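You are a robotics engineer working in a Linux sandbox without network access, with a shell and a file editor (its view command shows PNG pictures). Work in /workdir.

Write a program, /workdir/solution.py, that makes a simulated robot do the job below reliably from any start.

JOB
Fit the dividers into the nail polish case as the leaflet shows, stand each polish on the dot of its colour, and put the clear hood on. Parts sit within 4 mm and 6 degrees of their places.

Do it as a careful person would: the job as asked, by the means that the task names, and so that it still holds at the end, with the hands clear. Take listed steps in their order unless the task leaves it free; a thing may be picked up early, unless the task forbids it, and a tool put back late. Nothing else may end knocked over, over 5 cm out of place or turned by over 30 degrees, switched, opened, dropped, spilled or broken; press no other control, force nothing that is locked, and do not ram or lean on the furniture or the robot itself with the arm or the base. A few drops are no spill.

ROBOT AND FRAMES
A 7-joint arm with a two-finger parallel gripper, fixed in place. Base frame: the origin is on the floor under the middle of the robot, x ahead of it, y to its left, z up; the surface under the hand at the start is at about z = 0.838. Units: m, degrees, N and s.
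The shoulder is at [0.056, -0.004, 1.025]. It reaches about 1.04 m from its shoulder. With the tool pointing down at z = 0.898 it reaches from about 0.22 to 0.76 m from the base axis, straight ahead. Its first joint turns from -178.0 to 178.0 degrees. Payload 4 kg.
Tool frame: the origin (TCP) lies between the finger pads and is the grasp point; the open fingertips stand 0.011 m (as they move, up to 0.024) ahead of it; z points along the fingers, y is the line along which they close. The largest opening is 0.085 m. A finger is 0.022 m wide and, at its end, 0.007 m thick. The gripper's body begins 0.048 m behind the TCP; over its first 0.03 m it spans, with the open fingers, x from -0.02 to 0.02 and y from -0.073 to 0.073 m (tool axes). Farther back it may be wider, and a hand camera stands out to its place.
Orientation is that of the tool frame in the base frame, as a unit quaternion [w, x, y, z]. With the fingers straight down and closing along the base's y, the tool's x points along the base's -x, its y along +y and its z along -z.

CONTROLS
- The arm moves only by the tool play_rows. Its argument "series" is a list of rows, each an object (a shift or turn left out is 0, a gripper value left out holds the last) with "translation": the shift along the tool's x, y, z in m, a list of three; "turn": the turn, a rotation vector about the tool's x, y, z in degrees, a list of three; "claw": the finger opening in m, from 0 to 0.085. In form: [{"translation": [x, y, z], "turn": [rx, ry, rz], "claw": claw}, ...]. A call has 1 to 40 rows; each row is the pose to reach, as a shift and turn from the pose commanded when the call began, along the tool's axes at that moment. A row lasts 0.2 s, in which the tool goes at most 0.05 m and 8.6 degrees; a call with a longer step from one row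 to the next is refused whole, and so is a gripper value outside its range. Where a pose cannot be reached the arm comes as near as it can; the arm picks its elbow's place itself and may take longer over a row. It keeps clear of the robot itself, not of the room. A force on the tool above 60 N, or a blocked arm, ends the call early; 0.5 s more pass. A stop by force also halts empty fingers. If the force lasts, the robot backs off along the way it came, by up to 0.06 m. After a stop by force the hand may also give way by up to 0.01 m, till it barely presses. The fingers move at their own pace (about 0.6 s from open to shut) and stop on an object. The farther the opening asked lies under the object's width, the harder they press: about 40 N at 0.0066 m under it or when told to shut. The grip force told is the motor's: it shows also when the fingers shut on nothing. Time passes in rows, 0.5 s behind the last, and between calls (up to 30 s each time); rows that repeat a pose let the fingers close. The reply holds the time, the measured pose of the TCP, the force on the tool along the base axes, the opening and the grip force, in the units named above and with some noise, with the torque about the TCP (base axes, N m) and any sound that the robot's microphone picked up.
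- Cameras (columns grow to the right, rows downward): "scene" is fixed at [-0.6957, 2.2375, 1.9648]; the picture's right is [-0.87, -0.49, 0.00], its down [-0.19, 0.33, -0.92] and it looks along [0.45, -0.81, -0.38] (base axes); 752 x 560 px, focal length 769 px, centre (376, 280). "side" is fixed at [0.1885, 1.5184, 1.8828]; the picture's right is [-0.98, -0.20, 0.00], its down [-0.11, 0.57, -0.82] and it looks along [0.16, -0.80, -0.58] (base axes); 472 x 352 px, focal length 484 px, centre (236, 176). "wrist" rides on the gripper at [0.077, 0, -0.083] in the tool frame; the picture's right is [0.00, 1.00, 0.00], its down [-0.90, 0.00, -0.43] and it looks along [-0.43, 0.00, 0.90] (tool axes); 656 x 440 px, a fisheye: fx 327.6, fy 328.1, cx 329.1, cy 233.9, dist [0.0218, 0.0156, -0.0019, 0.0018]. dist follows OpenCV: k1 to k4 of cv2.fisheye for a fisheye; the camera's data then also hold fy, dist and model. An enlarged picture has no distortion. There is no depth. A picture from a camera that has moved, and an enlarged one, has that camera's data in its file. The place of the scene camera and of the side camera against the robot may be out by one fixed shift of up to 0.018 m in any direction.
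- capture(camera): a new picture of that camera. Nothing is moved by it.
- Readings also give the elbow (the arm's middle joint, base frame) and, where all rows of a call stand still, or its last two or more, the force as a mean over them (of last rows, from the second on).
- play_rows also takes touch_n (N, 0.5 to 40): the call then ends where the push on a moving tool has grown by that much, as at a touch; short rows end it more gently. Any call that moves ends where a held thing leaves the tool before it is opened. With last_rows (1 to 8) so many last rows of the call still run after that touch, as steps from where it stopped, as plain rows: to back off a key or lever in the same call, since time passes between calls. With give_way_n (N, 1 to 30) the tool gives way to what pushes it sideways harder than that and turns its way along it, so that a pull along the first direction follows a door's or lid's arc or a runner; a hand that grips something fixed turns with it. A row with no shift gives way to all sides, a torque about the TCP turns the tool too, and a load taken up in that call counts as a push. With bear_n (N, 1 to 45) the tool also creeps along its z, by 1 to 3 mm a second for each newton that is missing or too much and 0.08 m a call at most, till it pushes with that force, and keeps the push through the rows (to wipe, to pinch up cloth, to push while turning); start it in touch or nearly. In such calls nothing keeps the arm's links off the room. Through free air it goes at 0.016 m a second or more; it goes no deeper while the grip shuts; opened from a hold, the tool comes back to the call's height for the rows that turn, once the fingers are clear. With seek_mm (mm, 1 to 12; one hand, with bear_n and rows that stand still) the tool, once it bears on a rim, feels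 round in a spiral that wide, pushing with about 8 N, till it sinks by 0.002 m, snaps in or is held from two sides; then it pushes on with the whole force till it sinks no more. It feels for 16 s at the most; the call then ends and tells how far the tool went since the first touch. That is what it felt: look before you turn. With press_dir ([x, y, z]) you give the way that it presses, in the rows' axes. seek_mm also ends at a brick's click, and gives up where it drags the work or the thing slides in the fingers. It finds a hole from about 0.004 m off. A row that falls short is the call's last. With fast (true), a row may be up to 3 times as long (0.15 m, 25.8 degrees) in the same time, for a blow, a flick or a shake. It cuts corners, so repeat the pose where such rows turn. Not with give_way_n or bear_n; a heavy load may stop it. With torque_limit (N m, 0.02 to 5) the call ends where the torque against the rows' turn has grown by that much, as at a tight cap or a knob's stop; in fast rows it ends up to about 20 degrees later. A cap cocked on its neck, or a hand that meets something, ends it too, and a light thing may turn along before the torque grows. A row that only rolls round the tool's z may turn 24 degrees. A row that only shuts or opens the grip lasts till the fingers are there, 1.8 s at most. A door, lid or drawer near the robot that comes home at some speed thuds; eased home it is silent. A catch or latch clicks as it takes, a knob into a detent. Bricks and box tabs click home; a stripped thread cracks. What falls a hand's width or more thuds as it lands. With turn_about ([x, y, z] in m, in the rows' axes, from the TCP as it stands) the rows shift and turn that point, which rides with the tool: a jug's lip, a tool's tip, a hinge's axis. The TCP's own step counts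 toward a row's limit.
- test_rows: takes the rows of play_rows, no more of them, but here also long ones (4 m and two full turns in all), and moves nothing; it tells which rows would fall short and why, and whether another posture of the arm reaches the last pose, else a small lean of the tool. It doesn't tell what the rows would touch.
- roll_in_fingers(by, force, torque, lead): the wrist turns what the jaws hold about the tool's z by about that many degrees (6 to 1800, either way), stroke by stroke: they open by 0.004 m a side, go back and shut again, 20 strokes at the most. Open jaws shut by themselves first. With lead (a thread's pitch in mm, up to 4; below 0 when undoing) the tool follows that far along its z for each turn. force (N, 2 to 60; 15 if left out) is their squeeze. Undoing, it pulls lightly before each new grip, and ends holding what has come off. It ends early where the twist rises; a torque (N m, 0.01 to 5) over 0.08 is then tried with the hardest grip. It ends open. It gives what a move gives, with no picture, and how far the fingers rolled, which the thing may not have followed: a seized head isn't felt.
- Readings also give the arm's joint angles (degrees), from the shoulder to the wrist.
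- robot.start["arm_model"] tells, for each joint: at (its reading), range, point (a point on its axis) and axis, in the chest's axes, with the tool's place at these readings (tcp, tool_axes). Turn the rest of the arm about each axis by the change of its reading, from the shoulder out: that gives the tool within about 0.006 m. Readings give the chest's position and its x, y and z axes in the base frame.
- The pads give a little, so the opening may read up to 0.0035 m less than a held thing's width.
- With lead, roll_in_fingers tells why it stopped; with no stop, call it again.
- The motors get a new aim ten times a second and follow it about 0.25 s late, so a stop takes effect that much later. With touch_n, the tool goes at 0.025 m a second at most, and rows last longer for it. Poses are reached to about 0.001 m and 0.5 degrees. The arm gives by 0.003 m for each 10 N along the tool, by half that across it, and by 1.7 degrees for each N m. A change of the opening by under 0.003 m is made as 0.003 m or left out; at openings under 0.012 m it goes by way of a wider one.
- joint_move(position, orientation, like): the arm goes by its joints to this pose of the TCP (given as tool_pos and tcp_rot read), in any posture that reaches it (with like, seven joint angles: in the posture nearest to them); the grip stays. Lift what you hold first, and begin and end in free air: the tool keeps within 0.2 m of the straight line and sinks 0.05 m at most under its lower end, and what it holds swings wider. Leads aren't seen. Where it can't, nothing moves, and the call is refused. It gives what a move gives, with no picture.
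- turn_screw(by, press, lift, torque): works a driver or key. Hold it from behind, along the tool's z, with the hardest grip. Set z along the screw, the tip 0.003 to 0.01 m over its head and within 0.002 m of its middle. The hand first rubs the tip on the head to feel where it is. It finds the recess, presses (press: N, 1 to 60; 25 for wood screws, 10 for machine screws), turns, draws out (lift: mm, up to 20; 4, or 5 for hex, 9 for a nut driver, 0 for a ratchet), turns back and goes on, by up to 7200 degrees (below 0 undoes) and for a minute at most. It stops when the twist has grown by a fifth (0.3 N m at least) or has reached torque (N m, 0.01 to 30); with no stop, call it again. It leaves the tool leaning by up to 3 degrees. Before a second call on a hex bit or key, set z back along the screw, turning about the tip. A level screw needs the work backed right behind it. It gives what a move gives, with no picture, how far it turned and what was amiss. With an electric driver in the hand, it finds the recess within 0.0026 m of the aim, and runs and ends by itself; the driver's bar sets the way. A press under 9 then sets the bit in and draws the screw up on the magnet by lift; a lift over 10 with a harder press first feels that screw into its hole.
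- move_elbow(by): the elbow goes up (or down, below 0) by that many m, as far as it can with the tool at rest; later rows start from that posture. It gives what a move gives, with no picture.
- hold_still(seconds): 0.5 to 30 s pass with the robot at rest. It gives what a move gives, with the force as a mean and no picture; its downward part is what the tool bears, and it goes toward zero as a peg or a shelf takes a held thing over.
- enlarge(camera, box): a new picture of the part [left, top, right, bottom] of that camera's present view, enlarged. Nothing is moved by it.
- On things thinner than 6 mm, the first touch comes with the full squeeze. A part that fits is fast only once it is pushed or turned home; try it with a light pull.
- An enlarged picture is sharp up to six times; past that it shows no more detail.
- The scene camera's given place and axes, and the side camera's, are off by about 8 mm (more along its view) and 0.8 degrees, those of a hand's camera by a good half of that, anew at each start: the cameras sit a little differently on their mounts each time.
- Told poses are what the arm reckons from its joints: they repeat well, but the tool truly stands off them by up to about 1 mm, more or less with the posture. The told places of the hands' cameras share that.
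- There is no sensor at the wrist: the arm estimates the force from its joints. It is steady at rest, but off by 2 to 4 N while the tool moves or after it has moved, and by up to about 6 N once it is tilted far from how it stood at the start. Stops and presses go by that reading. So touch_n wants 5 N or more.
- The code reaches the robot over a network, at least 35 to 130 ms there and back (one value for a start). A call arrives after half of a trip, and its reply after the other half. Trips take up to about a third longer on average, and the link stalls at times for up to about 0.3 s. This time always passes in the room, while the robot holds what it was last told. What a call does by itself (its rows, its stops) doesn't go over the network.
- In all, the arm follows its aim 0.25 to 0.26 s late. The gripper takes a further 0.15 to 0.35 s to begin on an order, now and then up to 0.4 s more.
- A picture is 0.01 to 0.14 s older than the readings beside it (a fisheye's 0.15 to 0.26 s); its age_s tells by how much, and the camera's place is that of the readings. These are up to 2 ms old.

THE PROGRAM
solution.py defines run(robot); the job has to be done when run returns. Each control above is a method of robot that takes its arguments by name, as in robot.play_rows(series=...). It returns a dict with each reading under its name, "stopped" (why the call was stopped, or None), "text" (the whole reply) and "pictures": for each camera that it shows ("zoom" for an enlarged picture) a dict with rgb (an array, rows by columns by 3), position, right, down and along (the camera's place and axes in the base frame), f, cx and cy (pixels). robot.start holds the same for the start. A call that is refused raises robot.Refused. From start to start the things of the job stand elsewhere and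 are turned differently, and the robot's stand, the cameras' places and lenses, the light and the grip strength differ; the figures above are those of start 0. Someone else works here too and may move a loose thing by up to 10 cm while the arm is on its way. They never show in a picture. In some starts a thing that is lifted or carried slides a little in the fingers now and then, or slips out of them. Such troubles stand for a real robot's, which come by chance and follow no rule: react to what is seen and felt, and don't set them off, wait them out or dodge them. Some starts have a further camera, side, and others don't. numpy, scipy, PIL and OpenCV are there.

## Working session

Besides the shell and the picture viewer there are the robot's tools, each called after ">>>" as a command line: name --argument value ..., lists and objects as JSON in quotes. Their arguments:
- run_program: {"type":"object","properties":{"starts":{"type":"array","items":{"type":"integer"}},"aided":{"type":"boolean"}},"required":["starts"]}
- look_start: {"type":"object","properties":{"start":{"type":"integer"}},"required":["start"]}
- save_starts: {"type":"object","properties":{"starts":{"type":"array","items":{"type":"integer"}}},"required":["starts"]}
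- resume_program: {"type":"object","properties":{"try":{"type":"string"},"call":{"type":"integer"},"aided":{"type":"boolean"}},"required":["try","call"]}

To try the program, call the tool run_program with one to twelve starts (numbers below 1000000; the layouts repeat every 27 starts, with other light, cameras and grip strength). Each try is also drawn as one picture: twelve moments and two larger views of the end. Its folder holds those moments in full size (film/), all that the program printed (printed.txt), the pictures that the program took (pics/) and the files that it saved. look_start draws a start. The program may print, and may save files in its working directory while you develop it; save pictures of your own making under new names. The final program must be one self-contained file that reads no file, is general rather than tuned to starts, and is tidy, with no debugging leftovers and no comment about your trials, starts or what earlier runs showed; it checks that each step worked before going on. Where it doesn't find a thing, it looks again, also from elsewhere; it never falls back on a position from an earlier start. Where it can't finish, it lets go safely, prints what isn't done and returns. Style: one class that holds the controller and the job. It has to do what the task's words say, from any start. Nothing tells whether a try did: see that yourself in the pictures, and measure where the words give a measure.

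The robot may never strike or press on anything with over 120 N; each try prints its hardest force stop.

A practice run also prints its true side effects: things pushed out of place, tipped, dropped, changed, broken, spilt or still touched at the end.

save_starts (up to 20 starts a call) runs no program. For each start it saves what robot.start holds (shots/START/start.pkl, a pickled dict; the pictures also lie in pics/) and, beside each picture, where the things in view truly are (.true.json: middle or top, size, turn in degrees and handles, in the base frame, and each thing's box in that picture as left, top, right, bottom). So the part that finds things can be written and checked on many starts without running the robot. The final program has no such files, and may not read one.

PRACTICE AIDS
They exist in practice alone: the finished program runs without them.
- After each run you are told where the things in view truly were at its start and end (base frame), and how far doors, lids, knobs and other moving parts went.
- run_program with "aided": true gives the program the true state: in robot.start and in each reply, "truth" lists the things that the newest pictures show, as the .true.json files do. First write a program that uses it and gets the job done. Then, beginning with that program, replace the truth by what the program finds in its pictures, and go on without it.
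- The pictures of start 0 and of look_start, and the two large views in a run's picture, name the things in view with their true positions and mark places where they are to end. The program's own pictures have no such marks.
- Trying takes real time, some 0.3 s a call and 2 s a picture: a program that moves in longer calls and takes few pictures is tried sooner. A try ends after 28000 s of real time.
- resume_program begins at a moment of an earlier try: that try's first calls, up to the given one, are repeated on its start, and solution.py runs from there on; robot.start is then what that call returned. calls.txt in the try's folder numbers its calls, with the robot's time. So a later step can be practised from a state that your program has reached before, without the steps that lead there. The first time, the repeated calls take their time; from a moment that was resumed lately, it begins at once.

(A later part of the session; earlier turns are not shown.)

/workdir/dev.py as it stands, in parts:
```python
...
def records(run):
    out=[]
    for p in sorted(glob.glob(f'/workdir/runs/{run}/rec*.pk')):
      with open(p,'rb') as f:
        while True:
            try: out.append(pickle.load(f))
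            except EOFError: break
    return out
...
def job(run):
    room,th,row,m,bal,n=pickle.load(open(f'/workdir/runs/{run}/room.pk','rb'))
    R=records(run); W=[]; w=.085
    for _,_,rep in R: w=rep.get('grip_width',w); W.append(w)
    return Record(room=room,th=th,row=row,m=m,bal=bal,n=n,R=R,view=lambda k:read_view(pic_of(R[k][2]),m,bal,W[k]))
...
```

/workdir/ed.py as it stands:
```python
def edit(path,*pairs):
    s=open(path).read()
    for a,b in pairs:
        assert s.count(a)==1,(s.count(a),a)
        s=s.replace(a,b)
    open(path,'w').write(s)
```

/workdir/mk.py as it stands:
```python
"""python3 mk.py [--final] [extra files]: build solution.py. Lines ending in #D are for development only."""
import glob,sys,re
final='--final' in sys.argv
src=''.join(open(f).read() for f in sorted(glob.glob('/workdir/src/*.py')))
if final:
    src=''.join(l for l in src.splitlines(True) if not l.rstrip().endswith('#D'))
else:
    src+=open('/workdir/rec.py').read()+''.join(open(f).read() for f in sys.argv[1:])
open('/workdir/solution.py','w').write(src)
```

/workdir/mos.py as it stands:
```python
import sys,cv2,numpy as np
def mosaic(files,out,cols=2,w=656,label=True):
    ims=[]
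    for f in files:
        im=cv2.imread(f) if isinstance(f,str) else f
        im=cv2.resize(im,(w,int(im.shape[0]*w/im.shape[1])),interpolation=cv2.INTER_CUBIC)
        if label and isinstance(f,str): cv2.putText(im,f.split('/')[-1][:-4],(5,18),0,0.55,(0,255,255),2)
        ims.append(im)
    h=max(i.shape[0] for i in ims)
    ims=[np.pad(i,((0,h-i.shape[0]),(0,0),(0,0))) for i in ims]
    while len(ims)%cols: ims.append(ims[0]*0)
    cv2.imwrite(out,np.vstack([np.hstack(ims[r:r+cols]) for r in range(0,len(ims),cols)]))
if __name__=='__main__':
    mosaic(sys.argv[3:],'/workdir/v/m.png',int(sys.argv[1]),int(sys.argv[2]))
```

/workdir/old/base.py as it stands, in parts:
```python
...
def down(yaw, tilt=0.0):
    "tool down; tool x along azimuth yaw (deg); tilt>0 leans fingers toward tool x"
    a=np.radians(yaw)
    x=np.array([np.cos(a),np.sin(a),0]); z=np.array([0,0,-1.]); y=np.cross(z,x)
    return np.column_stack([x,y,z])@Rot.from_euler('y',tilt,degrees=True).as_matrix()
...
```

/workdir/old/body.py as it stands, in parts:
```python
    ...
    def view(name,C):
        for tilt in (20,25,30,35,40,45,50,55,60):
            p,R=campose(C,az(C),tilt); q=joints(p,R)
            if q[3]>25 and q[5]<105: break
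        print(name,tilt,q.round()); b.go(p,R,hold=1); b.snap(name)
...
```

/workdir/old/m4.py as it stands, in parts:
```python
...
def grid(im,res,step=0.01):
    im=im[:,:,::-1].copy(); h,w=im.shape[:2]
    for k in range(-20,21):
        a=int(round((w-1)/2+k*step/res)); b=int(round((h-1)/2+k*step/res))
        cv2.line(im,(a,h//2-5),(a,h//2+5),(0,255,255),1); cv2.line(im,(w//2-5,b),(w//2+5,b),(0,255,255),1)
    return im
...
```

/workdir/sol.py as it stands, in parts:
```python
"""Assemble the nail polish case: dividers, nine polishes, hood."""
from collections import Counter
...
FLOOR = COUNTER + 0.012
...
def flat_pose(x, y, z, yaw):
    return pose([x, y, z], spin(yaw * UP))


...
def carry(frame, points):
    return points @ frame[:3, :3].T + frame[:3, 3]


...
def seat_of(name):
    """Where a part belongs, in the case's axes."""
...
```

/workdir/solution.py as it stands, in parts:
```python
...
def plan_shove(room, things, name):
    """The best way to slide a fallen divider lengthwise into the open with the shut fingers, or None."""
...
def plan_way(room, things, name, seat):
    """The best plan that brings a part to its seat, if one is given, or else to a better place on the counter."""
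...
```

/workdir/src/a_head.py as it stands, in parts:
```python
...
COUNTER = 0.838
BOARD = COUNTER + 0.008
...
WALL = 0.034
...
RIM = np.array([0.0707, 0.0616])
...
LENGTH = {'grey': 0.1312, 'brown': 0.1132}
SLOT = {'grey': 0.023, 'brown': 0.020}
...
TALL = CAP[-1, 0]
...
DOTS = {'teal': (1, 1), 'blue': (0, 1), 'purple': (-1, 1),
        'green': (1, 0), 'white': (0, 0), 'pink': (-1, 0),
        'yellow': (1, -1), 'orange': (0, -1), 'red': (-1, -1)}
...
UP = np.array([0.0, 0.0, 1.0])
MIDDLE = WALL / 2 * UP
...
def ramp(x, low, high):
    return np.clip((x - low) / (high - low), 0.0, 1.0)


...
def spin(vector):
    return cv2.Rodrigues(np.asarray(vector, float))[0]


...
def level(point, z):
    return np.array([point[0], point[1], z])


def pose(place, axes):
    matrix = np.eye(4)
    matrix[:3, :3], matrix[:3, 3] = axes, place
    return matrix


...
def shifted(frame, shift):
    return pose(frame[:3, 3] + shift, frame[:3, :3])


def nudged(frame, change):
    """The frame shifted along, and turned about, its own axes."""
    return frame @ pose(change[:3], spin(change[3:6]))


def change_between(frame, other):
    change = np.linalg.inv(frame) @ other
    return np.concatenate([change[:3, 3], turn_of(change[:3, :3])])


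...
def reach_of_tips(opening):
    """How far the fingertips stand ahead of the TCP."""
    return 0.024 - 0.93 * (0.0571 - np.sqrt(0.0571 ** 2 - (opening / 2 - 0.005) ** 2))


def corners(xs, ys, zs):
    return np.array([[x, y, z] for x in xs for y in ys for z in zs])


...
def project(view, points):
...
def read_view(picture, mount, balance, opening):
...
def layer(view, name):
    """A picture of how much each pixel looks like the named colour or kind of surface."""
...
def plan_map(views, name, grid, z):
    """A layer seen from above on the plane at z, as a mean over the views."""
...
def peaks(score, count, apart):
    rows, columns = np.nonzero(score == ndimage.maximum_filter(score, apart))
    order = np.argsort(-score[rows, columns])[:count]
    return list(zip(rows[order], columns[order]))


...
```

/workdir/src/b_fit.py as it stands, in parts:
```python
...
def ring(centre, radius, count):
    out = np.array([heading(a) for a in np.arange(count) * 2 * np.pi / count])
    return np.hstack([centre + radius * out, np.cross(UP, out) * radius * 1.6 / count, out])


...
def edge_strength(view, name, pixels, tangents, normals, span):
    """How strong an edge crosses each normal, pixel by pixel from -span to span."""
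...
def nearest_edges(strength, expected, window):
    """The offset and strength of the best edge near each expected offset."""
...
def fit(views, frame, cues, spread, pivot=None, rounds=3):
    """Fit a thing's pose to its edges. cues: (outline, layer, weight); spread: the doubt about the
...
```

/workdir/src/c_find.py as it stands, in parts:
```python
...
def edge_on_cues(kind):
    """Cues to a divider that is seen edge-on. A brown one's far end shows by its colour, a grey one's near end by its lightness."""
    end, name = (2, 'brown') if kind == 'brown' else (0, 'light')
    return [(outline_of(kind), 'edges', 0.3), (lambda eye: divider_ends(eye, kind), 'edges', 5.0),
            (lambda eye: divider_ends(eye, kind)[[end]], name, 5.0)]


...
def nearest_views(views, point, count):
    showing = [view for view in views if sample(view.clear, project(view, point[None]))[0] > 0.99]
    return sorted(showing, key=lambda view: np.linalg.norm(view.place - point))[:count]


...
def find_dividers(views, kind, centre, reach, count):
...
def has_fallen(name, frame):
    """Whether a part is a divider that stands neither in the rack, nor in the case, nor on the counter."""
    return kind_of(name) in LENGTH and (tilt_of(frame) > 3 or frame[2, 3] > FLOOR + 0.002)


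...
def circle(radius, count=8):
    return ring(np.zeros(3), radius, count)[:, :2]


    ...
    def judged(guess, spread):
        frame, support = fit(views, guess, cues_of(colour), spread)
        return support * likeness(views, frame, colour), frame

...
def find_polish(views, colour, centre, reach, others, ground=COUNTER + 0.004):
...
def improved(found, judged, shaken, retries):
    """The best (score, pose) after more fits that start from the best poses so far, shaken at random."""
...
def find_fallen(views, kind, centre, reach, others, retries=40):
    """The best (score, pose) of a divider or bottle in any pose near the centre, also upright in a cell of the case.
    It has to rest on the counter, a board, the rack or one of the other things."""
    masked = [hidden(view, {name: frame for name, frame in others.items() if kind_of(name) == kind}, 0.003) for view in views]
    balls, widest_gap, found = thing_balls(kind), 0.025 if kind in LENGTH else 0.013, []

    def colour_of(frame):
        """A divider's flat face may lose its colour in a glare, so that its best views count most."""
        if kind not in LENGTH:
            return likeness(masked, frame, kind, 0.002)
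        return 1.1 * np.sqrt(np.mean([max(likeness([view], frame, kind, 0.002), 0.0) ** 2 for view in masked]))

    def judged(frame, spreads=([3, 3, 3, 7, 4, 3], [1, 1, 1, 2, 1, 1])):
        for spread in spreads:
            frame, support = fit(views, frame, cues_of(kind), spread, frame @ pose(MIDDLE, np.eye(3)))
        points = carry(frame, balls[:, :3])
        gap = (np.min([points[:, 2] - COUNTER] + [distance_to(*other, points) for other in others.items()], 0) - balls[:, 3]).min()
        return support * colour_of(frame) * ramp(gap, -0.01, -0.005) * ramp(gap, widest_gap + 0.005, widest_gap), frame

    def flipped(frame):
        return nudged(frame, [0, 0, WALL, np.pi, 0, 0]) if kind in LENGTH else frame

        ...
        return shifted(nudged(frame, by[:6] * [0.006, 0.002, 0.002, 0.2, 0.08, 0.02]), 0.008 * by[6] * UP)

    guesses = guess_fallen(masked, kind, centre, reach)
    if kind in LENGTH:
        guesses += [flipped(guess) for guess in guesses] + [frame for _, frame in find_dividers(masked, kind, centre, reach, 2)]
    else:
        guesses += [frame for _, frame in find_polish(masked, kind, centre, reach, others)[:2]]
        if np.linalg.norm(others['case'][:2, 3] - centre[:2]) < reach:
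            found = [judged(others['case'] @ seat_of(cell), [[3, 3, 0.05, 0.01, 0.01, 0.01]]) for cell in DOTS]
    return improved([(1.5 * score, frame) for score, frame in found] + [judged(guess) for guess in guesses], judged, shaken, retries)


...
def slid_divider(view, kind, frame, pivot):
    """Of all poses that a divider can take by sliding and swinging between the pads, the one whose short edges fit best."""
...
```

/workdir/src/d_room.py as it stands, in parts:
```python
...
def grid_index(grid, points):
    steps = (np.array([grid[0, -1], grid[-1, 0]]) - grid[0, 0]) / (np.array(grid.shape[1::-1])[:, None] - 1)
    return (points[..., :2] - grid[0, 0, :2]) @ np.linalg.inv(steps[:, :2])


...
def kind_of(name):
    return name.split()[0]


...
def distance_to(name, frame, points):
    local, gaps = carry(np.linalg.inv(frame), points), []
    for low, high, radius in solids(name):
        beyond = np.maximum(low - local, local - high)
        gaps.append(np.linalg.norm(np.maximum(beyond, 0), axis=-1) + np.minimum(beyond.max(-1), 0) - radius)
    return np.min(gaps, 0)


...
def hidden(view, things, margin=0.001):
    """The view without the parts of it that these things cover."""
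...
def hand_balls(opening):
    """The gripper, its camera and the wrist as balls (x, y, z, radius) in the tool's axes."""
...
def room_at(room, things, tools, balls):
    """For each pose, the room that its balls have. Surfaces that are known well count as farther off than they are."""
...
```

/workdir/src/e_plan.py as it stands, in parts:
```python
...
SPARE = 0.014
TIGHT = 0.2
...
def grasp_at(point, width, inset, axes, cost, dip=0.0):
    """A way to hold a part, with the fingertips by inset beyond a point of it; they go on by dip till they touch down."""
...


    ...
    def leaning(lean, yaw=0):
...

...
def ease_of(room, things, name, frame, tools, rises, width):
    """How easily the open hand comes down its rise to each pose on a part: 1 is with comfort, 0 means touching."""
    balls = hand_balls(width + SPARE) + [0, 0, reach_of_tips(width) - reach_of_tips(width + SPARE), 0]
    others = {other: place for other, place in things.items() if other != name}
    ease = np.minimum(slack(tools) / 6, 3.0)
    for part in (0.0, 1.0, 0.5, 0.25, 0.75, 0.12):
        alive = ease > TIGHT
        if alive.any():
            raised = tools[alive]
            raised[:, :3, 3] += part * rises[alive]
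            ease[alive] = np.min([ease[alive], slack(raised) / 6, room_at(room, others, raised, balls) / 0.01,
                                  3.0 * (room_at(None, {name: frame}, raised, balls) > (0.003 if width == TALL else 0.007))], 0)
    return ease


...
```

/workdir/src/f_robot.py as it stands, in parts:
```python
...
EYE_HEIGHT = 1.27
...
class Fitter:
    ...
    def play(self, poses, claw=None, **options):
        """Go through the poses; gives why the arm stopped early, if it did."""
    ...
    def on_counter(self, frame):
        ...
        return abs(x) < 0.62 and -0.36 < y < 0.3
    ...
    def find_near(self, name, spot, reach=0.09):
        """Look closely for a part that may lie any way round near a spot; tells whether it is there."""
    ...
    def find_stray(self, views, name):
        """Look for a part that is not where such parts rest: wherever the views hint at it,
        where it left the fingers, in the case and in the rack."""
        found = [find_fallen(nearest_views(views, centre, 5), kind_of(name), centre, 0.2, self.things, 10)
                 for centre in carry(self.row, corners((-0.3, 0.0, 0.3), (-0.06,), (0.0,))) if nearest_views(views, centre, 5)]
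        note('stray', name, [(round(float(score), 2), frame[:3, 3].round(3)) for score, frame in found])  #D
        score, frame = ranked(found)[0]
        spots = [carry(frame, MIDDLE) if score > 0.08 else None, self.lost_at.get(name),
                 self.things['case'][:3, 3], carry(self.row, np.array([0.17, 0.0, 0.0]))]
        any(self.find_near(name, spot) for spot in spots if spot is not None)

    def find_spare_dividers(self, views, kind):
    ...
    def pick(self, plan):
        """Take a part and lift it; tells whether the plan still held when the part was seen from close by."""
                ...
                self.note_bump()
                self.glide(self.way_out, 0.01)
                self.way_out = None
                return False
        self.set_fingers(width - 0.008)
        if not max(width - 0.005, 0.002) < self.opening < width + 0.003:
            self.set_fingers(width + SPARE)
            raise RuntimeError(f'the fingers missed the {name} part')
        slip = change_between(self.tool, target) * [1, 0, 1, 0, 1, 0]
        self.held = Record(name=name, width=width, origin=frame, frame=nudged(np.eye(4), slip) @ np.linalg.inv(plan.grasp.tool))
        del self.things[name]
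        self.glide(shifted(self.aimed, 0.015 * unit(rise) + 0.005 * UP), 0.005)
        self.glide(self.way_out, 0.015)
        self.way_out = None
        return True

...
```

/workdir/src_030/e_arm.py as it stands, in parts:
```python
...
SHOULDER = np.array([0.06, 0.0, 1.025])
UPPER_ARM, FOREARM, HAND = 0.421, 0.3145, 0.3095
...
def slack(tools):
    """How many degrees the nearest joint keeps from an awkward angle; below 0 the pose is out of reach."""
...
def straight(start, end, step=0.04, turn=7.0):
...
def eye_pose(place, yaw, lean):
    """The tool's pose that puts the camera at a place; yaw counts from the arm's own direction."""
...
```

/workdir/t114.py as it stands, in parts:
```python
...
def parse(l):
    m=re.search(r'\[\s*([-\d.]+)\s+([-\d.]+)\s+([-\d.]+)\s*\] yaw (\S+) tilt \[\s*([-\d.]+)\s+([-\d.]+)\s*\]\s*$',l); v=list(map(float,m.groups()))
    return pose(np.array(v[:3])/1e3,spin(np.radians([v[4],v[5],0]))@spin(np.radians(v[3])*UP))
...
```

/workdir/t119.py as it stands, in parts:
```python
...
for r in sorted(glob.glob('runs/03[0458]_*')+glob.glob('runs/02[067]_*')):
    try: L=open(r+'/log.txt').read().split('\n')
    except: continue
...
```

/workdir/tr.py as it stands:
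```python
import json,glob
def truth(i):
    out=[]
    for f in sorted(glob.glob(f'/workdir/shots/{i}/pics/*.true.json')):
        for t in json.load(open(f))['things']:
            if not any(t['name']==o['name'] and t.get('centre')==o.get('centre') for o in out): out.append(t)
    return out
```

```bash
cd /workdir && cat > t120.py <<'E'
from dev import *
import re
A=[];H=[]
for r in sorted(glob.glob('runs/03[58]_*')+glob.glob('runs/02[67]_*')):
    try: L=open(r+'/log.txt').read().split('\n'); R=records(r[5:])
    except Exception as e: continue
    H+=[float(l.split()[-1]) for l in L if 'SEAT hood' in l]
    n=[int(l[1:l.index(']')]) for i,l in enumerate(L) if 'SEAT red' in l and 'SEAT orange' in L[i-2]]
    if not n or n[-1]>=len(R): continue
    n=n[-1]; T={t['name']:t for k in range(n-4,n+1) for t in R[k][2].get('truth',[])}
    if 'nail polish case' not in T: continue
    c=T['nail polish case']
    yaw=[float(re.search(r'yaw (\S+)',l).group(1)) for l in L if l.startswith(f'[{n}] case again')][0]
    case=flat_pose(*c['centre'][:2],FLOOR,np.radians(yaw))
    for l in L:
        m=re.match(rf'\[{n}\] again (\w+) .* d\[([^]]*)\]',l)
        if m and m.group(1)+' nail polish' in T:
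            d=np.array(m.group(2).split(),float)[:2]; e=(carry(np.linalg.inv(case@seat_of(m.group(1))),np.array(T[m.group(1)+' nail polish']['centre']))*1e3)[:2]
            A.append([*d,*e])
A=np.array(A); print(len(A),'err mean',(A[:,:2]-A[:,2:]).mean(0),'sd',(A[:,:2]-A[:,2:]).std(0),'max',abs(A[:,:2]-A[:,2:]).max(0))
m=np.hypot(*A[:,:2].T); t=np.hypot(*A[:,2:].T); o=np.argsort(-t)[:15]; print(np.column_stack([m[o],t[o]]).round(1).T); print((m>2.5).sum(),(m>2.7).sum(),(m>3).sum())
print(np.sort(H).round(1))
E
OMP_NUM_THREADS=1 python3 t120.py
```

```text
135 err mean [-0.17279485  0.04760188] sd [0.53977376 0.45534016] max [1.97537842 1.20202025]
[[3.8 2.5 2.3 2.2 3.4 2.9 2.8 1.7 2.  1.8 1.7 1.6 1.  1.6 1.5]
 [3.9 3.2 3.1 2.9 2.8 2.8 2.7 2.3 2.3 2.1 2.  2.  2.  2.  1.9]]
5 4 2
[0.1 0.2 0.3 0.3 0.4 0.4 0.5 0.5 0.5 0.6 0.6 0.6 0.7 0.7 0.7 0.7 0.7 0.8 0.8 0.8 0.9 0.9 1.  1.4 1.4 1.4 1.5]
```

```bash
cd /workdir && python3 mk.py --final && cat > lint.py <<'E'
import ast,re,collections
s=open('solution.py').read(); t=ast.parse(s)
names=collections.Counter(n.id for n in ast.walk(t) if isinstance(n,ast.Name) and isinstance(n.ctx,ast.Load))
attrs=collections.Counter(n.attr for n in ast.walk(t) if isinstance(n,ast.Attribute) and isinstance(n.ctx,ast.Load))
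for n in t.body:
    if isinstance(n,ast.FunctionDef) and not names[n.name] and n.name!='run': print('unused fn',n.name)
    if isinstance(n,ast.Assign):
        for x in ast.walk(n.targets[0]):
            if isinstance(x,ast.Name) and not names[x.id]: print('unused const',x.id)
    if isinstance(n,(ast.Import,ast.ImportFrom)):
        for a in n.names:
            if not names[a.asname or a.name]: print('unused import',a.name)
    if isinstance(n,ast.ClassDef):
        for m in n.body:
            if isinstance(m,ast.FunctionDef) and not attrs[m.name] and m.name!='__init__': print('unused method',m.name)
for f in ast.walk(t):
    if isinstance(f,ast.FunctionDef):
        used={n.id for n in ast.walk(f) if isinstance(n,ast.Name) and isinstance(n.ctx,ast.Load)}
        st={n.id for n in ast.walk(f) if isinstance(n,ast.Name) and isinstance(n.ctx,ast.Store)}|{a.arg for a in f.args.args}
        u=st-used-{'_','self'}
        if u: print('unused local',f.name,u)
    if isinstance(f,ast.Call) and getattr(f.func,'id','')=='Record':
        for k in f.keywords:
            if k.arg and not attrs[k.arg]: print('unused field',k.arg,f.lineno)
import builtins
defined={n.id for n in ast.walk(t) if isinstance(n,ast.Name) and isinstance(n.ctx,ast.Store)}|{n.name for n in ast.walk(t) if isinstance(n,(ast.FunctionDef,ast.ClassDef,ast.ExceptHandler))}|{n.arg for n in ast.walk(t) if isinstance(n,ast.arg)}|{a.asname or a.name for n in ast.walk(t) if isinstance(n,(ast.Import,ast.ImportFrom)) for a in n.names}|set(dir(builtins))
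print('undefined',set(names)-defined)
L=s.split('\n'); print(len(L),'lines; >120:',sum(len(l)>120 for l in L),'>130:',sum(len(l)>130 for l in L),'max',max(map(len,L)))
E
python3 lint.py; grep -n "note(\|dump(\|truth\|#D" solution.py | head
```

```text
unused field put 1282
undefined set()
2045 lines; >120: 66 >130: 16 max 145
```

```bash
cd /workdir && cp -r src src_038 && awk 'length>120 && !/#D$/ {print FILENAME":"FNR":"$0}' src/*.py | sed 's#src/##'
```

```text
a_head.py:192:    _, nearest = cKDTree(np.column_stack([shades - lost, 0.1 * lost.max(1)])).query(np.pad(rgb[burnt], ((0, 0), (0, 1))))
a_head.py:248:        glaring = ramp(red - green, 0.015, 0.04) * ramp(red - 2 * green + blue, 0.0, 0.02) * ramp(red + green - 2 * blue, -0.02, 0.02)
a_head.py:249:        return np.maximum(layer(view, 'brown'), 0.7 * glaring * ramp(saturation, 0.35, 0.3) * (1 - layer(view, 'ground')))
b_fit.py:77:        marks += [(slot + x, z) for slot in (-SLOT[kind], SLOT[kind]) for x, z in ((0.0036, WALL), (-0.0026, low), (-0.0036, WALL))]
b_fit.py:107:    crossings = eye + rays[:, None] * ((heights - eye[2]) / np.where(abs(rays[:, 2:]) < 1e-6, 1e-6, rays[:, 2:]))[..., None]
b_fit.py:249:                offset, _ = nearest_edges(edge_strength(view, 'light', pixels, tangents, normals, 6), 0 * pixels[:, 0], 1.5)
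b_fit.py:256:                error = np.sum((project(mark_view, carry(flat_pose(*trial[6:]), mark_points)) - mark_pixels) * mark_normals, 1)
c_find.py:38:    """Cues to a divider that is seen edge-on. A brown one's far end shows by its colour, a grey one's near end by its lightness."""
c_find.py:45:    """How well a part's colour fills its outline. As much else is white, the gold collar helps to tell the white bottle."""
c_find.py:105:        ground = BOARD if plan_map(near, 'wood', carry(flat_pose(x, y, 0, yaw), ring(0 * UP, 0.03, 12)[:, :3]), BOARD).mean() > 0.15 else COUNTER
c_find.py:117:    """A part's pose made exact where it nearly lies, or a bottle nearly stands, on the counter, a board or the case's floor."""
c_find.py:154:    standing = [(colour, ground + 0.016, patch((0.008, 0.008), (3, 3)), 1.0), (colour, ground + 0.016, circle(0.026), -1.0),
c_find.py:186:    spots = [level(grid[j + 10, i + 10], ground + 0.016) for j, i in peaks(blobs, 12 if colour == 'white' else 4, int(0.04 / step))
c_find.py:224:        axes = axes[parents] @ Rotation.from_rotvec(sway[:, 3:] * ([0.7, 0.25, 0.25] if kind in LENGTH else 0.7)).as_matrix()
c_find.py:247:    masked = [hidden(view, {name: frame for name, frame in others.items() if kind_of(name) == kind}, 0.003) for view in views]
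c_find.py:260:        gap = (np.min([points[:, 2] - COUNTER] + [distance_to(*other, points) for other in others.items()], 0) - balls[:, 3]).min()
c_find.py:272:        guesses += [flipped(guess) for guess in guesses] + [frame for _, frame in find_dividers(masked, kind, centre, reach, 2)]
c_find.py:277:    return improved([(1.5 * score, frame) for score, frame in found] + [judged(guess) for guess in guesses], judged, shaken, retries)
c_find.py:290:    return improved([judged(nudged(guess, [0, 0, lift, 0, 0, turn])) for lift in (0.0, 0.03) for turn in (0.0, np.pi / 2)], judged, shaken, 60)
c_find.py:294:    """Of all poses that a divider can take by sliding and swinging between the pads, the one whose short edges fit best."""
c_find.py:297:    x, z, swing = corners(np.arange(-28, 29) * 0.00025, np.arange(-36, 21) * 0.0005, np.radians(np.arange(-28, 29) * 0.5)).T
c_find.py:315:    gap = project(view, carry(view.tool, corners((-0.085, 0.03), (-width / 2 - 0.0004, width / 2 + 0.0004), (-0.005, 0.03))))
c_find.py:318:    pivot = pose(carry(view.tool, (reach_of_tips(width) - 0.01) * UP), np.column_stack([ahead, across, np.cross(ahead, across)]))
c_find.py:320:        return fit([view], slid_divider(view, kind, frame, pivot), edge_on_cues(kind), [0.4, 0.3, 1, 0.2, 0.5, 0.3], pivot)
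d_room.py:86:    walls = [(-RIM, [-inner[0], RIM[1]]), ([inner[0], -RIM[1]], RIM), (-RIM, [RIM[0], -inner[1]]), ([-RIM[0], inner[1]], RIM)]
d_room.py:147:    return Record(row=row, step=step, grid=grid, heights=heights, free=near | (back < 0.17) & (heights[:, None, None] > 1.125),
d_room.py:148:                  wall=back > 0.17, counter=np.zeros(near.shape, bool), board=np.zeros(near.shape, bool), gaps=None, fixed={})
d_room.py:181:    solid = np.array([tidied(~free, cv2.MORPH_OPEN, 3 if z > COUNTER + 0.04 else 1) for z, free in zip(room.heights, room.free)])
d_room.py:186:    room.gaps = room.step * (ndimage.distance_transform_edt(~solid) - ndimage.distance_transform_edt(solid)).astype(np.float32)
d_room.py:195:        index = [(points[..., 2] - room.heights[0]) / room.step, *np.moveaxis(grid_index(room.grid, points), -1, 0)[::-1]]
d_room.py:215:    merit = (np.minimum(margin, 0.07) - 0.3 * np.maximum(abs(np.linalg.norm((spots - SHOULDER)[..., :2], axis=-1) - 0.47) - 0.08, 0)
e_arm.py:12:    bend = np.arccos(np.clip((x * x + y * y + z * z - UPPER_ARM ** 2 - FOREARM ** 2) / (2 * UPPER_ARM * FOREARM), -1, 1))
e_arm.py:23:    return np.min([150 - abs(first), elbow - 16, 140 - elbow, 120 - abs(roll), wrist - 14, 113 - wrist, 160 - abs(twist)], 0)
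e_plan.py:31:    """A way to hold a part, with the fingertips by inset beyond a point of it; they go on by dip till they touch down."""
e_plan.py:46:        return by_faces + [grasp_at(MIDDLE + [x, 0, 0], WALL, -abs(lean) / 5300, spin([np.pi / 2, 0, 0]) @ leaning(lean, yaw),
e_plan.py:48:                           for x in np.linspace(-1, 1, 7 if lean else 15) * (LENGTH[kind_of(name)] / 2 - (0.012 if lean else 0.003))]
e_plan.py:53:    grasps = [grasp_at(height * UP, width, inset, leaning(lean), cost - 60 * inset) for lean in range(-widest, widest + 1, 5)
e_plan.py:56:        grasps += [grasp_at(0.007 * UP, 0.0296, 0.005, leaning(side * lean), 0.6) for side in (-1, 1) for lean in range(115, 181, 5)]
e_plan.py:73:                                  3.0 * (room_at(None, {name: frame}, raised, balls) > (0.003 if width == TALL else 0.007))], 0)
e_plan.py:85:        awkward = (np.degrees(np.arccos(np.clip(-tools[:, 2, 2], -1, 1))) / 35) ** 1.5 + (joints_for(tools)[6] / 130) ** 2
e_plan.py:100:            plans.append(Record(name=name, grasp=put.grasp, pick=pick.turn, rise=pick.rise, put=put.turn, goal=goal, pick_ease=pick.ease,
e_plan.py:117:    goals = [(shifted(upright, shift), 1.5 + 3 * np.linalg.norm(shift)) for shift in free_spots(room, others, upright, name, 4)]
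e_plan.py:126:    """Poses in which a divider lies flat on the hood, its top edge standing out so far that its faces can be pinched."""
e_plan.py:175:        leeway = np.minimum(room_at(room, others, hands, hand_balls(WALL + SPARE)), 0.68 - np.linalg.norm((over - SHOULDER)[:2]))
e_plan.py:180:            tools = np.array([shifted(start, part * shift) for shift in (0.09 * UP, (length + 0.01) * way) for part in np.linspace(0, 1, 12)])
e_plan.py:221:        wanted = np.minimum(0.035, np.min(room_at_ends + 0.25 * np.linalg.norm(dense[:, None, :3, 3] - ends[:, :3, 3], axis=-1), 1))
f_robot.py:13:FEELERS = [(0, 0, 0), (-1.2, 0, 0), (1.2, 0, 0), (0, 1.4, 0), (0, -1.4, 0), (0, 0, 1.2), (0, 0, -1.2), (-2.4, 0, 0), (2.4, 0, 0)]
f_robot.py:109:        tools = [tool for tool in (eye_pose(level(place, EYE_HEIGHT), 0, lean) for lean in range(20, 55, 5)) if slack(tool) > 8]
f_robot.py:126:        return read_view(self.robot.capture(camera='wrist')['pictures']['wrist'], self.mount, self.balance, self.opening)
f_robot.py:139:        """Look down from a place, set the colours by the pale counter, and give the case's score and pose, and the picture."""
f_robot.py:184:        eyes = np.clip([[x - 0.11, y - 0.1, 0], [x + 0.11, y - 0.1, 0], [x, y + 0.03, 0]], [-0.5, -0.14, 0], [0.5, 0.07, 0])
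f_robot.py:193:        found = [item for item in find_polish(views, colour, self.row[:3, 3], 0.6, self.things) if self.on_counter(item[1])]
f_robot.py:217:        """Put a part on the list if it is in its place. A brown divider that is right down can only be the right way up."""
f_robot.py:233:                 for centre in carry(self.row, corners((-0.3, 0.0, 0.3), (-0.06,), (0.0,))) if nearest_views(views, centre, 5)]
f_robot.py:243:            return self.room is None or any(np.linalg.norm((frame - slot)[:2, 3]) < 0.005 for slot in self.room.fixed.values())
f_robot.py:249:                     if all(distance_to(name, place, frame[:3, 3] + 0.02 * UP) > 0.01 for name, place in self.things.items())]
f_robot.py:252:            for name, frame in zip(missing, sorted(frames, key=lambda frame: -np.linalg.norm((frame - self.row)[:3, 3]))):
f_robot.py:261:        seen, support = fit(nearest_views(views, frame[:3, 3], 3), frame, cues_of(kind_of(name)), [4, 3, 0.5, 2, 0.1, 2])
f_robot.py:342:        return hidden(view, {self.held.name: self.tool @ self.held.frame}) if self.held and self.held.name != 'hood' else view
f_robot.py:390:        distances = {other: np.linalg.norm(self.things[other][:3, 3] - view.place) for other in self.seated if other in DOTS}
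f_robot.py:440:        if ease_of(self.room, self.things, name, frame, target[None], rise[None], width)[0] < min(0.45, plan.ease - 0.1):
f_robot.py:455:        self.held = Record(name=name, width=width, origin=frame, frame=nudged(np.eye(4), slip) @ np.linalg.inv(plan.grasp.tool))
f_robot.py:466:        """Where the hand waits over a goal: with a divider a little back, so that its end shows against the dark floor."""
f_robot.py:568:        distances = {other: distance_to(other, frame, self.things[name][:3, 3] + 0.015 * UP) for other, frame in self.things.items()
f_robot.py:571:            if ease_in(plan) > (TIGHT if has_fallen(name, self.things[name]) and other not in seats else 0.7) or distances[other] > 0.1:
f_robot.py:625:                self.play(straight(self.aimed, pose(level(self.aimed[:3, 3], COUNTER), self.aimed[:3, :3]), 0.004), touch_n=6)
```

```bash
cd /workdir && cat > e1.py <<'E'
from ed import edit
edit('src/a_head.py',
("""    _, nearest = cKDTree(np.column_stack([shades - lost, 0.1 * lost.max(1)])).query(np.pad(rgb[burnt], ((0, 0), (0, 1))))
""","""    looks = cKDTree(np.column_stack([shades - lost, 0.1 * lost.max(1)]))
    _, nearest = looks.query(np.pad(rgb[burnt], ((0, 0), (0, 1))))
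"""),
("""        glaring = ramp(red - green, 0.015, 0.04) * ramp(red - 2 * green + blue, 0.0, 0.02) * ramp(red + green - 2 * blue, -0.02, 0.02)
        return np.maximum(layer(view, 'brown'), 0.7 * glaring * ramp(saturation, 0.35, 0.3) * (1 - layer(view, 'ground')))
""","""        glaring = (ramp(red - green, 0.015, 0.04) * ramp(red - 2 * green + blue, 0.0, 0.02)
                   * ramp(red + green - 2 * blue, -0.02, 0.02) * ramp(saturation, 0.35, 0.3))
        return np.maximum(layer(view, 'brown'), 0.7 * glaring * (1 - layer(view, 'ground')))
"""))
edit('src/b_fit.py',
("""        marks += [(slot + x, z) for slot in (-SLOT[kind], SLOT[kind]) for x, z in""","""        marks += [(slot + x, z) for slot in (-SLOT[kind], SLOT[kind])
                  for x, z in"""),
("""    crossings = eye + rays[:, None] * ((heights - eye[2]) / np.where(abs(rays[:, 2:]) < 1e-6, 1e-6, rays[:, 2:]))[..., None]
""","""    climbs = np.where(abs(rays[:, 2:]) < 1e-6, 1e-6, rays[:, 2:])
    crossings = eye + rays[:, None] * ((heights - eye[2]) / climbs)[..., None]
"""),
("""                offset, _ = nearest_edges(edge_strength(view, 'light', pixels, tangents, normals, 6), 0 * pixels[:, 0], 1.5)
""","""                strength = edge_strength(view, 'light', pixels, tangents, normals, 6)
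                offset, _ = nearest_edges(strength, np.zeros(len(pixels)), 1.5)
"""),
("""                error = np.sum((project(mark_view, carry(flat_pose(*trial[6:]), mark_points)) - mark_pixels) * mark_normals, 1)
""","""                expected = project(mark_view, carry(flat_pose(*trial[6:]), mark_points))
                error = np.sum((expected - mark_pixels) * mark_normals, 1)
"""))
edit('src/c_find.py',
('''seen edge-on. A brown one's far''','''seen edge-on.
    A brown one's far'''),
('''As much else is white, the gold collar helps to tell the white bottle.''','''The gold collar tells the white bottle from other white things.'''),
("""        ground = BOARD if plan_map(near, 'wood', carry(flat_pose(x, y, 0, yaw), ring(0 * UP, 0.03, 12)[:, :3]), BOARD).mean() > 0.15 else COUNTER
""","""        around = carry(flat_pose(x, y, 0, yaw), ring(np.zeros(3), 0.03, 12)[:, :3])
        ground = BOARD if plan_map(near, 'wood', around, BOARD).mean() > 0.15 else COUNTER
"""),
("""A part's pose made exact where it nearly lies, or a bottle nearly stands, on the counter, a board or the case's floor.""",
 """A part's pose made exact where it nearly rests on the counter, a board or the case's floor."""),
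("""(3, 3)), 1.0), (colour, ground + 0.016, circle(0.026), -1.0),
""","""(3, 3)), 1.0),
                (colour, ground + 0.016, circle(0.026), -1.0),
"""),
("""    spots = [level(grid[j + 10, i + 10], ground + 0.016) for j, i in peaks(""","""    spots = [level(grid[j + 10, i + 10], ground + 0.016)
             for j, i in peaks("""),
("""        axes = axes[parents] @ Rotation.from_rotvec(sway[:, 3:] * ([0.7, 0.25, 0.25] if kind in LENGTH else 0.7)).as_matrix()
""","""        turns = sway[:, 3:] * ([0.7, 0.25, 0.25] if kind in LENGTH else 0.7)
        axes = axes[parents] @ Rotation.from_rotvec(turns).as_matrix()
"""),
("""    masked = [hidden(view, {name: frame for name, frame in others.items() if kind_of(name) == kind}, 0.003) for view in views]
""","""    twins = {name: frame for name, frame in others.items() if kind_of(name) == kind}
    masked = [hidden(view, twins, 0.003) for view in views]
"""),
("""        gap = (np.min([points[:, 2] - COUNTER] + [distance_to(*other, points) for other in others.items()], 0) - balls[:, 3]).min()
""","""        distances = [points[:, 2] - COUNTER] + [distance_to(*other, points) for other in others.items()]
        gap = np.min(distances - balls[:, 3])
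"""),
("""        guesses += [flipped(guess) for guess in guesses] + [frame for _, frame in find_dividers(masked, kind, centre, reach, 2)]
""","""        guesses += [flipped(guess) for guess in guesses]
        guesses += [frame for _, frame in find_dividers(masked, kind, centre, reach, 2)]
"""),
("""    return improved([(1.5 * score, frame) for score, frame in found] + [judged(guess) for guess in guesses], judged, shaken, retries)
""","""    found = [(1.5 * score, frame) for score, frame in in_cells] + [judged(guess) for guess in guesses]
    return improved(found, judged, shaken, retries)
"""),
("balls, widest_gap, found = thing_balls","balls, widest_gap, in_cells = thing_balls"),
("            found = [judged(others['case'] @","            in_cells = [judged(others['case'] @"),
("""    return improved([judged(nudged(guess, [0, 0, lift, 0, 0, turn])) for lift in (0.0, 0.03) for turn in (0.0, np.pi / 2)], judged, shaken, 60)
""","""    found = [judged(nudged(guess, [0, 0, lift, 0, 0, turn])) for lift in (0.0, 0.03) for turn in (0.0, np.pi / 2)]
    return improved(found, judged, shaken, 60)
"""),
("Of all poses that a divider can take by sliding and swinging between the pads, the one whose short edges fit best.",
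 "Of the poses that a divider can slide and swing to between the pads, the one whose short edges fit best."),
("""    x, z, swing = corners(np.arange(-28, 29) * 0.00025, np.arange(-36, 21) * 0.0005, np.radians(np.arange(-28, 29) * 0.5)).T
""","""    steps = np.arange(-28, 29)
    x, z, swing = corners(steps * 0.00025, (steps - 8) * 0.0005, np.radians(steps * 0.5)).T
"""),
("""    gap = project(view, carry(view.tool, corners((-0.085, 0.03), (-width / 2 - 0.0004, width / 2 + 0.0004), (-0.005, 0.03))))
    cv2.fillConvexPoly(clear, cv2.convexHull(gap.round().astype(np.int32)), 1)
""","""    gap = corners((-0.085, 0.03), (-width / 2 - 0.0004, width / 2 + 0.0004), (-0.005, 0.03))
    cv2.fillConvexPoly(clear, cv2.convexHull(project(view, carry(view.tool, gap)).round().astype(np.int32)), 1)
"""),
("""    pivot = pose(carry(view.tool, (reach_of_tips(width) - 0.01) * UP), np.column_stack([ahead, across, np.cross(ahead, across)]))
""","""    pads = carry(view.tool, (reach_of_tips(width) - 0.01) * UP)
    pivot = pose(pads, np.column_stack([ahead, across, np.cross(ahead, across)]))
"""),
("""        return fit([view], slid_divider(view, kind, frame, pivot), edge_on_cues(kind), [0.4, 0.3, 1, 0.2, 0.5, 0.3], pivot)
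""","""        guess = slid_divider(view, kind, frame, pivot)
        return fit([view], guess, edge_on_cues(kind), [0.4, 0.3, 1, 0.2, 0.5, 0.3], pivot)
"""))
edit('src/d_room.py',
("""([inner[0], -RIM[1]], RIM), (-RIM, [RIM[0]""","""([inner[0], -RIM[1]], RIM),
             (-RIM, [RIM[0]"""),
("""    return Record(row=row, step=step, grid=grid, heights=heights, free=near | (back < 0.17) & (heights[:, None, None] > 1.125),
                  wall=back > 0.17, counter=""","""    high = (back < 0.17) & (heights[:, None, None] > 1.125)
    return Record(row=row, step=step, grid=grid, heights=heights, free=near | high, wall=back > 0.17,
                  counter="""),
("""else 1) for z, free in zip(room.heights, room.free)])""","""else 1)
                      for z, free in zip(room.heights, room.free)])"""),
("""    room.gaps = room.step * (ndimage.distance_transform_edt(~solid) - ndimage.distance_transform_edt(solid)).astype(np.float32)
""","""    room.gaps = room.step * np.float32(ndimage.distance_transform_edt(~solid) - ndimage.distance_transform_edt(solid))
"""),
("""        index = [(points[..., 2] - room.heights[0]) / room.step, *np.moveaxis(grid_index(room.grid, points), -1, 0)[::-1]]
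""","""        columns, rows = np.moveaxis(grid_index(room.grid, points), -1, 0)
        index = [(points[..., 2] - room.heights[0]) / room.step, rows, columns]
"""),
("""    merit = (np.minimum(margin, 0.07) - 0.3 * np.maximum(abs(np.linalg.norm((spots - SHOULDER)[..., :2], axis=-1) - 0.47) - 0.08, 0)
""","""    reach = np.linalg.norm((spots - SHOULDER)[..., :2], axis=-1)
    merit = (np.minimum(margin, 0.07) - 0.3 * np.maximum(abs(reach - 0.47) - 0.08, 0)
"""))
edit('src/e_arm.py',
("""    bend = np.arccos(np.clip((x * x + y * y + z * z - UPPER_ARM ** 2 - FOREARM ** 2) / (2 * UPPER_ARM * FOREARM), -1, 1))
""","""    stretch = (x * x + y * y + z * z - UPPER_ARM ** 2 - FOREARM ** 2) / (2 * UPPER_ARM * FOREARM)
    bend = np.arccos(np.clip(stretch, -1, 1))
"""),
("120 - abs(roll), wrist - 14,","120 - abs(roll),\n                   wrist - 14,"))
edit('src/e_plan.py',
("A way to hold a part, with the fingertips by inset beyond a point of it; they go on by dip till they touch down.",
 "A way to hold a part, the fingertips by inset beyond a point of it; they go on by dip till they touch down."),
("""        return by_faces + [grasp_at(MIDDLE + [x, 0, 0], WALL, -abs(lean) / 5300, spin([np.pi / 2, 0, 0]) @ leaning(lean, yaw),
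                                    30 * abs(x) + abs(lean) / 5, 0.002) for lean in (0, -18, 18) for yaw in (0, 180)
                           for x in np.linspace(-1, 1, 7 if lean else 15) * (LENGTH[kind_of(name)] / 2 - (0.012 if lean else 0.003))]
""","""        half, sideways = LENGTH[kind_of(name)] / 2, spin([np.pi / 2, 0, 0])
        by_edges = [grasp_at(MIDDLE + [x, 0, 0], WALL, -abs(lean) / 5300, sideways @ leaning(lean, yaw),
                             30 * abs(x) + abs(lean) / 5, 0.002) for lean in (0, -18, 18) for yaw in (0, 180)
                    for x in np.linspace(-1, 1, 7 if lean else 15) * (half - (0.012 if lean else 0.003))]
        return by_faces + by_edges
"""),
("cost - 60 * inset) for lean in range(-widest","cost - 60 * inset)\n              for lean in range(-widest"),
("leaning(side * lean), 0.6) for side","leaning(side * lean), 0.6)\n                   for side"),
("""            ease[alive] = np.min([ease[alive], slack(raised) / 6, room_at(room, others, raised, balls) / 0.01,
                                  3.0 * (room_at(None, {name: frame}, raised, balls) > (0.003 if width == TALL else 0.007))], 0)
""","""            clears_part = room_at(None, {name: frame}, raised, balls) > (0.003 if width == TALL else 0.007)
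            ease[alive] = np.min([ease[alive], slack(raised) / 6, room_at(room, others, raised, balls) / 0.01,
                                  3.0 * clears_part], 0)
"""),
("""        awkward = (np.degrees(np.arccos(np.clip(-tools[:, 2, 2], -1, 1))) / 35) ** 1.5 +""","""        lean = np.degrees(np.arccos(np.clip(-tools[:, 2, 2], -1, 1)))
        awkward = (lean / 35) ** 1.5 +"""),
("""            plans.append(Record(name=name, grasp=put.grasp, pick=pick.turn, rise=pick.rise, put=put.turn, goal=goal, pick_ease=pick.ease,
                                ease=min(pick.ease, put.ease), merit=pick.merit + put.merit - cost - put.grasp.cost))
""","""            merit = pick.merit + put.merit - cost - put.grasp.cost
            plans.append(Record(name=name, grasp=put.grasp, pick=pick.turn, rise=pick.rise, goal=goal,
                                pick_ease=pick.ease, ease=min(pick.ease, put.ease), merit=merit))
            plans[-1].put = put.turn  #D
"""),
("np.linalg.norm(shift)) for shift in free_spots","np.linalg.norm(shift))\n             for shift in free_spots"),
("Poses in which a divider lies flat on the hood, its top edge standing out so far that its faces can be pinched.",
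 "Poses in which a divider lies flat on the hood, its top edge so far out that its faces can be pinched."),
("""hand_balls(WALL + SPARE)), 0.68 -""","""hand_balls(WALL + SPARE)),
                            0.68 -"""),
("""(length + 0.01) * way) for part in np.linspace(0, 1, 12)])""","""(length + 0.01) * way)
                              for part in np.linspace(0, 1, 12)])"""),
("""        wanted = np.minimum(0.035, np.min(room_at_ends + 0.25 * np.linalg.norm(dense[:, None, :3, 3] - ends[:, :3, 3], axis=-1), 1))
""","""        from_ends = np.linalg.norm(dense[:, None, :3, 3] - ends[:, :3, 3], axis=-1)
        wanted = np.minimum(0.035, np.min(room_at_ends + 0.25 * from_ends, 1))
"""))
edit('src/f_robot.py',
("(0, -1.4, 0), (0, 0, 1.2)","(0, -1.4, 0),\n           (0, 0, 1.2)"),
("""        tools = [tool for tool in (eye_pose(level(place, EYE_HEIGHT), 0, lean) for lean in range(20, 55, 5)) if slack(tool) > 8]
""","""        leaning = [eye_pose(level(place, EYE_HEIGHT), 0, lean) for lean in range(20, 55, 5)]
        tools = [tool for tool in leaning if slack(tool) > 8]
"""),
("""        return read_view(self.robot.capture(camera='wrist')['pictures']['wrist'], self.mount, self.balance, self.opening)
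""","""        reply = self.robot.capture(camera='wrist')
        return read_view(reply['pictures']['wrist'], self.mount, self.balance, self.opening)
"""),
("Look down from a place, set the colours by the pale counter, and give the case's score and pose, and the picture.",
 "Look down from a place and set the colours by the pale counter.\n        Gives the case's score and pose, and the picture."),
("""[x, y + 0.03, 0]], [-0.5""","""[x, y + 0.03, 0]],
                       [-0.5"""),
("""        found = [item for item in find_polish(views, colour, self.row[:3, 3], 0.6, self.things) if self.on_counter(item[1])]
        for score, frame in found[:6]:
""","""        found = find_polish(views, colour, self.row[:3, 3], 0.6, self.things)
        for score, frame in [item for item in found if self.on_counter(item[1])][:6]:
"""),
("Put a part on the list if it is in its place. A brown divider that is right down can only be the right way up.",
 "Put a part on the list if it is in its place. A brown divider goes right down only the right way up."),
("""        found = [find_fallen(nearest_views(views, centre, 5), kind_of(name), centre, 0.2, self.things, 10)
                 for centre in carry(self.row, corners((-0.3, 0.0, 0.3), (-0.06,), (0.0,))) if nearest_views(views, centre, 5)]
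""","""        found = [find_fallen(near, kind_of(name), centre, 0.2, self.things, 10)
                 for centre in carry(self.row, corners((-0.3, 0.0, 0.3), (-0.06,), (0.0,)))
                 if (near := nearest_views(views, centre, 5))]
"""),
("""        any(self.find_near(name, spot) for spot in spots if spot is not None)
""","""        for spot in spots:
            if spot is not None and self.find_near(name, spot):
                return
"""),
("""< 0.005 for slot in self.room.fixed.values())""","""< 0.005
                                            for slot in self.room.fixed.values())"""),
("""> 0.01 for name, place in self.things.items())]""","""> 0.01
                            for name, place in self.things.items())]"""),
("""            for name, frame in zip(missing, sorted(frames, key=lambda frame: -np.linalg.norm((frame - self.row)[:3, 3]))):
""","""            frames.sort(key=lambda frame: -np.linalg.norm((frame - self.row)[:3, 3]))
            for name, frame in zip(missing, frames):
"""),
("""        seen, support = fit(nearest_views(views, frame[:3, 3], 3), frame,""","""        near = nearest_views(views, frame[:3, 3], 3)
        seen, support = fit(near, frame,"""),
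("""        return hidden(view, {self.held.name: self.tool @ self.held.frame}) if self.held and self.held.name != 'hood' else view
""","""        if self.held is None or self.held.name == 'hood':
            return view
        return hidden(view, {self.held.name: self.tool @ self.held.frame})
"""),
("""- view.place) for other in self.seated if other in DOTS}""","""- view.place)
                     for other in self.seated if other in DOTS}"""),
("""        if ease_of(self.room, self.things, name, frame, target[None], rise[None], width)[0] < min(0.45, plan.ease - 0.1):
""","""        ease = ease_of(self.room, self.things, name, frame, target[None], rise[None], width)[0]
        if ease < min(0.45, plan.ease - 0.1):
"""),
("""        slip = change_between(self.tool, target) * [1, 0, 1, 0, 1, 0]
        self.held = Record(name=name, width=width, origin=frame, frame=nudged(np.eye(4), slip) @ np.linalg.inv(plan.grasp.tool))
""","""        miss = nudged(np.eye(4), change_between(self.tool, target) * [1, 0, 1, 0, 1, 0])
        self.held = Record(name=name, width=width, origin=frame, frame=miss @ np.linalg.inv(plan.grasp.tool))
"""),
("Where the hand waits over a goal: with a divider a little back, so that its end shows against the dark floor.",
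 "Where the hand waits over a goal; with a divider a little back, for its end to show on the dark floor."),
("""        distances = {other: distance_to(other, frame, self.things[name][:3, 3] + 0.015 * UP) for other, frame in self.things.items()
""","""        middle, fallen = self.things[name][:3, 3] + 0.015 * UP, has_fallen(name, self.things[name])
        distances = {other: distance_to(other, frame, middle) for other, frame in self.things.items()
"""),
("(TIGHT if has_fallen(name, self.things[name]) and other","(TIGHT if fallen and other"),
("""                self.play(straight(self.aimed, pose(level(self.aimed[:3, 3], COUNTER), self.aimed[:3, :3]), 0.004), touch_n=6)
""","""                below = shifted(self.aimed, (COUNTER - self.aimed[2, 3]) * UP)
                self.play(straight(self.aimed, below, 0.004), touch_n=6)
"""))
E
python3 e1.py && python3 mk.py --final && python3 lint.py; awk 'length>120' solution.py; cat replay.py
```

```text
undefined set()
2100 lines; >120: 0 >130: 0 max 120
# replay.py build.py run N : runs a build against the recorded replies up to call N, saves the Fitter's state to v/state_RUN_N.pk
import sys,os,pickle,gc,tempfile,cv2,numpy as np
build,run,N=sys.argv[1],sys.argv[2],int(sys.argv[3])
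R=[]
import glob
for p in sorted(glob.glob(f'/workdir/runs/{run}/rec*.pk')):
  with open(p,'rb') as f:
    while len(R)<=N:
        try: R.append(pickle.load(f))
        except EOFError: break
def rep(k):
    r=dict(R[k][2])
    if r.get('pictures'): r['pictures']={n:{**p,'rgb':cv2.imdecode(p['rgb'],1)} for n,p in r['pictures'].items()}
    return r
class Done(BaseException): pass
class Fake:
    class Refused(Exception): pass
    k=0; start=rep(0)
    def __getattr__(s,name):
        def call(**kw):
            s.k+=1
            if s.k>N: raise Done
            if R[s.k][0]!=name:
                if name=='joint_move': s.k-=1; raise Fake.Refused
                print('diverged at',s.k,name,R[s.k][0]); raise Done
            return rep(s.k)
        return call
G={'__name__':'build'}; exec(open(build).read(),G); os.chdir(tempfile.mkdtemp())
try: G['run'](Fake())
except Done:
    F=[o for o in gc.get_objects() if isinstance(o,G['Fitter'])][0]
    pickle.dump({k:v for k,v in vars(F).items() if k not in('robot',)},open(f'/workdir/v/state_{run}_{N}.pk','wb')); print('saved')
```

```bash
cd /workdir && sed -e 's/^            return rep(s.k)/            old=R[s.k][1]\n            if name=="play_rows":\n                a,b=[np.array([r["translation"]+[t*.002 for t in r["turn"]] for r in k["series"]]) for k in (kw,old)]\n                if a.shape!=b.shape or abs(a-b).max()>2e-4: print("differs",s.k,a.shape,b.shape,a.shape==b.shape and abs(a-b).max()); bad.append(1)\n                if len(bad)>3: raise Done\n            return rep(s.k)/' -e 's/^R=\[\]/R=[];bad=[]/' -e '/pickle.dump/d' replay.py > same.py && export OMP_NUM_THREADS=1 && (timeout 560 python3 same.py solution.py 038_start224 9999 > v/a.txt 2>&1 & (timeout 280 python3 same.py solution.py 038_start219 9999;  timeout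 280 python3 same.py solution.py 038_start218 9999) > v/b.txt 2>&1; wait); cat v/a.txt v/b.txt
```

```text
Trouble: the teal part slipped out of the fingers
diverged at 211 play_rows capture
Trouble: the blue part slipped out of the fingers
diverged at 193 play_rows capture
Trouble: the hood part slipped out of the fingers
diverged at 131 play_rows capture
```

```bash
cd /workdir && cat > t121.py <<'E'
from dev import *
import importlib.util
def load(p,n):
    s=importlib.util.spec_from_file_location(n,p); m=importlib.util.module_from_spec(s); s.loader.exec_module(m); return m
A,B=load('v/sol_038.py','a'),load('solution.py','b')
for run in ('037_start217','037_start210','037_start213'):
    J=job(run)
    for n,f in J.th.items():
        if kind_of(n) in LENGTH and has_fallen(n,f):
            seat=J.th['case']@seat_of(n); out=[]
            V=[J.view(k) for k in range(J.n+1) if J.R[k][0]=='enlarge'][-3:]
            for M in (A,B):
                p=M.plan_way(J.room,J.th,n,seat); q=M.plan_shove(J.room,J.th,n); s,g=M.find_fallen(V,kind_of(n),carry(f,MIDDLE),.09,{k:v for k,v in J.th.items() if k!=n},5)
                out.append((p and round(p.merit,3),q and round(q.merit,3),round(float(s),3)))
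            print(run,n,out)
E
OMP_NUM_THREADS=1 python3 t121.py
```

```text
037_start217 brown 2 [(np.float64(11.129), np.float64(3.24), 0.513), (np.float64(11.129), np.float64(3.24), 0.513)]
037_start213 brown 2 [(np.float64(27.888), np.float64(2.729), 0.549), (np.float64(27.888), np.float64(2.729), 0.549)]
```

```bash
cd /workdir && python3 mk.py && cp solution.py v/dev.py && python3 mk.py --final && export OMP_NUM_THREADS=1 && (timeout 560 python3 same.py v/dev.py 038_start224 9999 > v/a.txt 2>&1 & (timeout 280 python3 same.py v/dev.py 038_start219 9999;  timeout 280 python3 same.py v/dev.py 038_start218 9999) > v/b.txt 2>&1; wait); cat v/a.txt v/b.txt; cp solution.py v/sol_039.py
```

```text
Trouble: the teal part slipped out of the fingers
Trouble: the red part slipped out of the fingers
The case is assembled.
Trouble: the blue part slipped out of the fingers
The case is assembled.
Trouble: the hood part slipped out of the fingers
The case is assembled.
```

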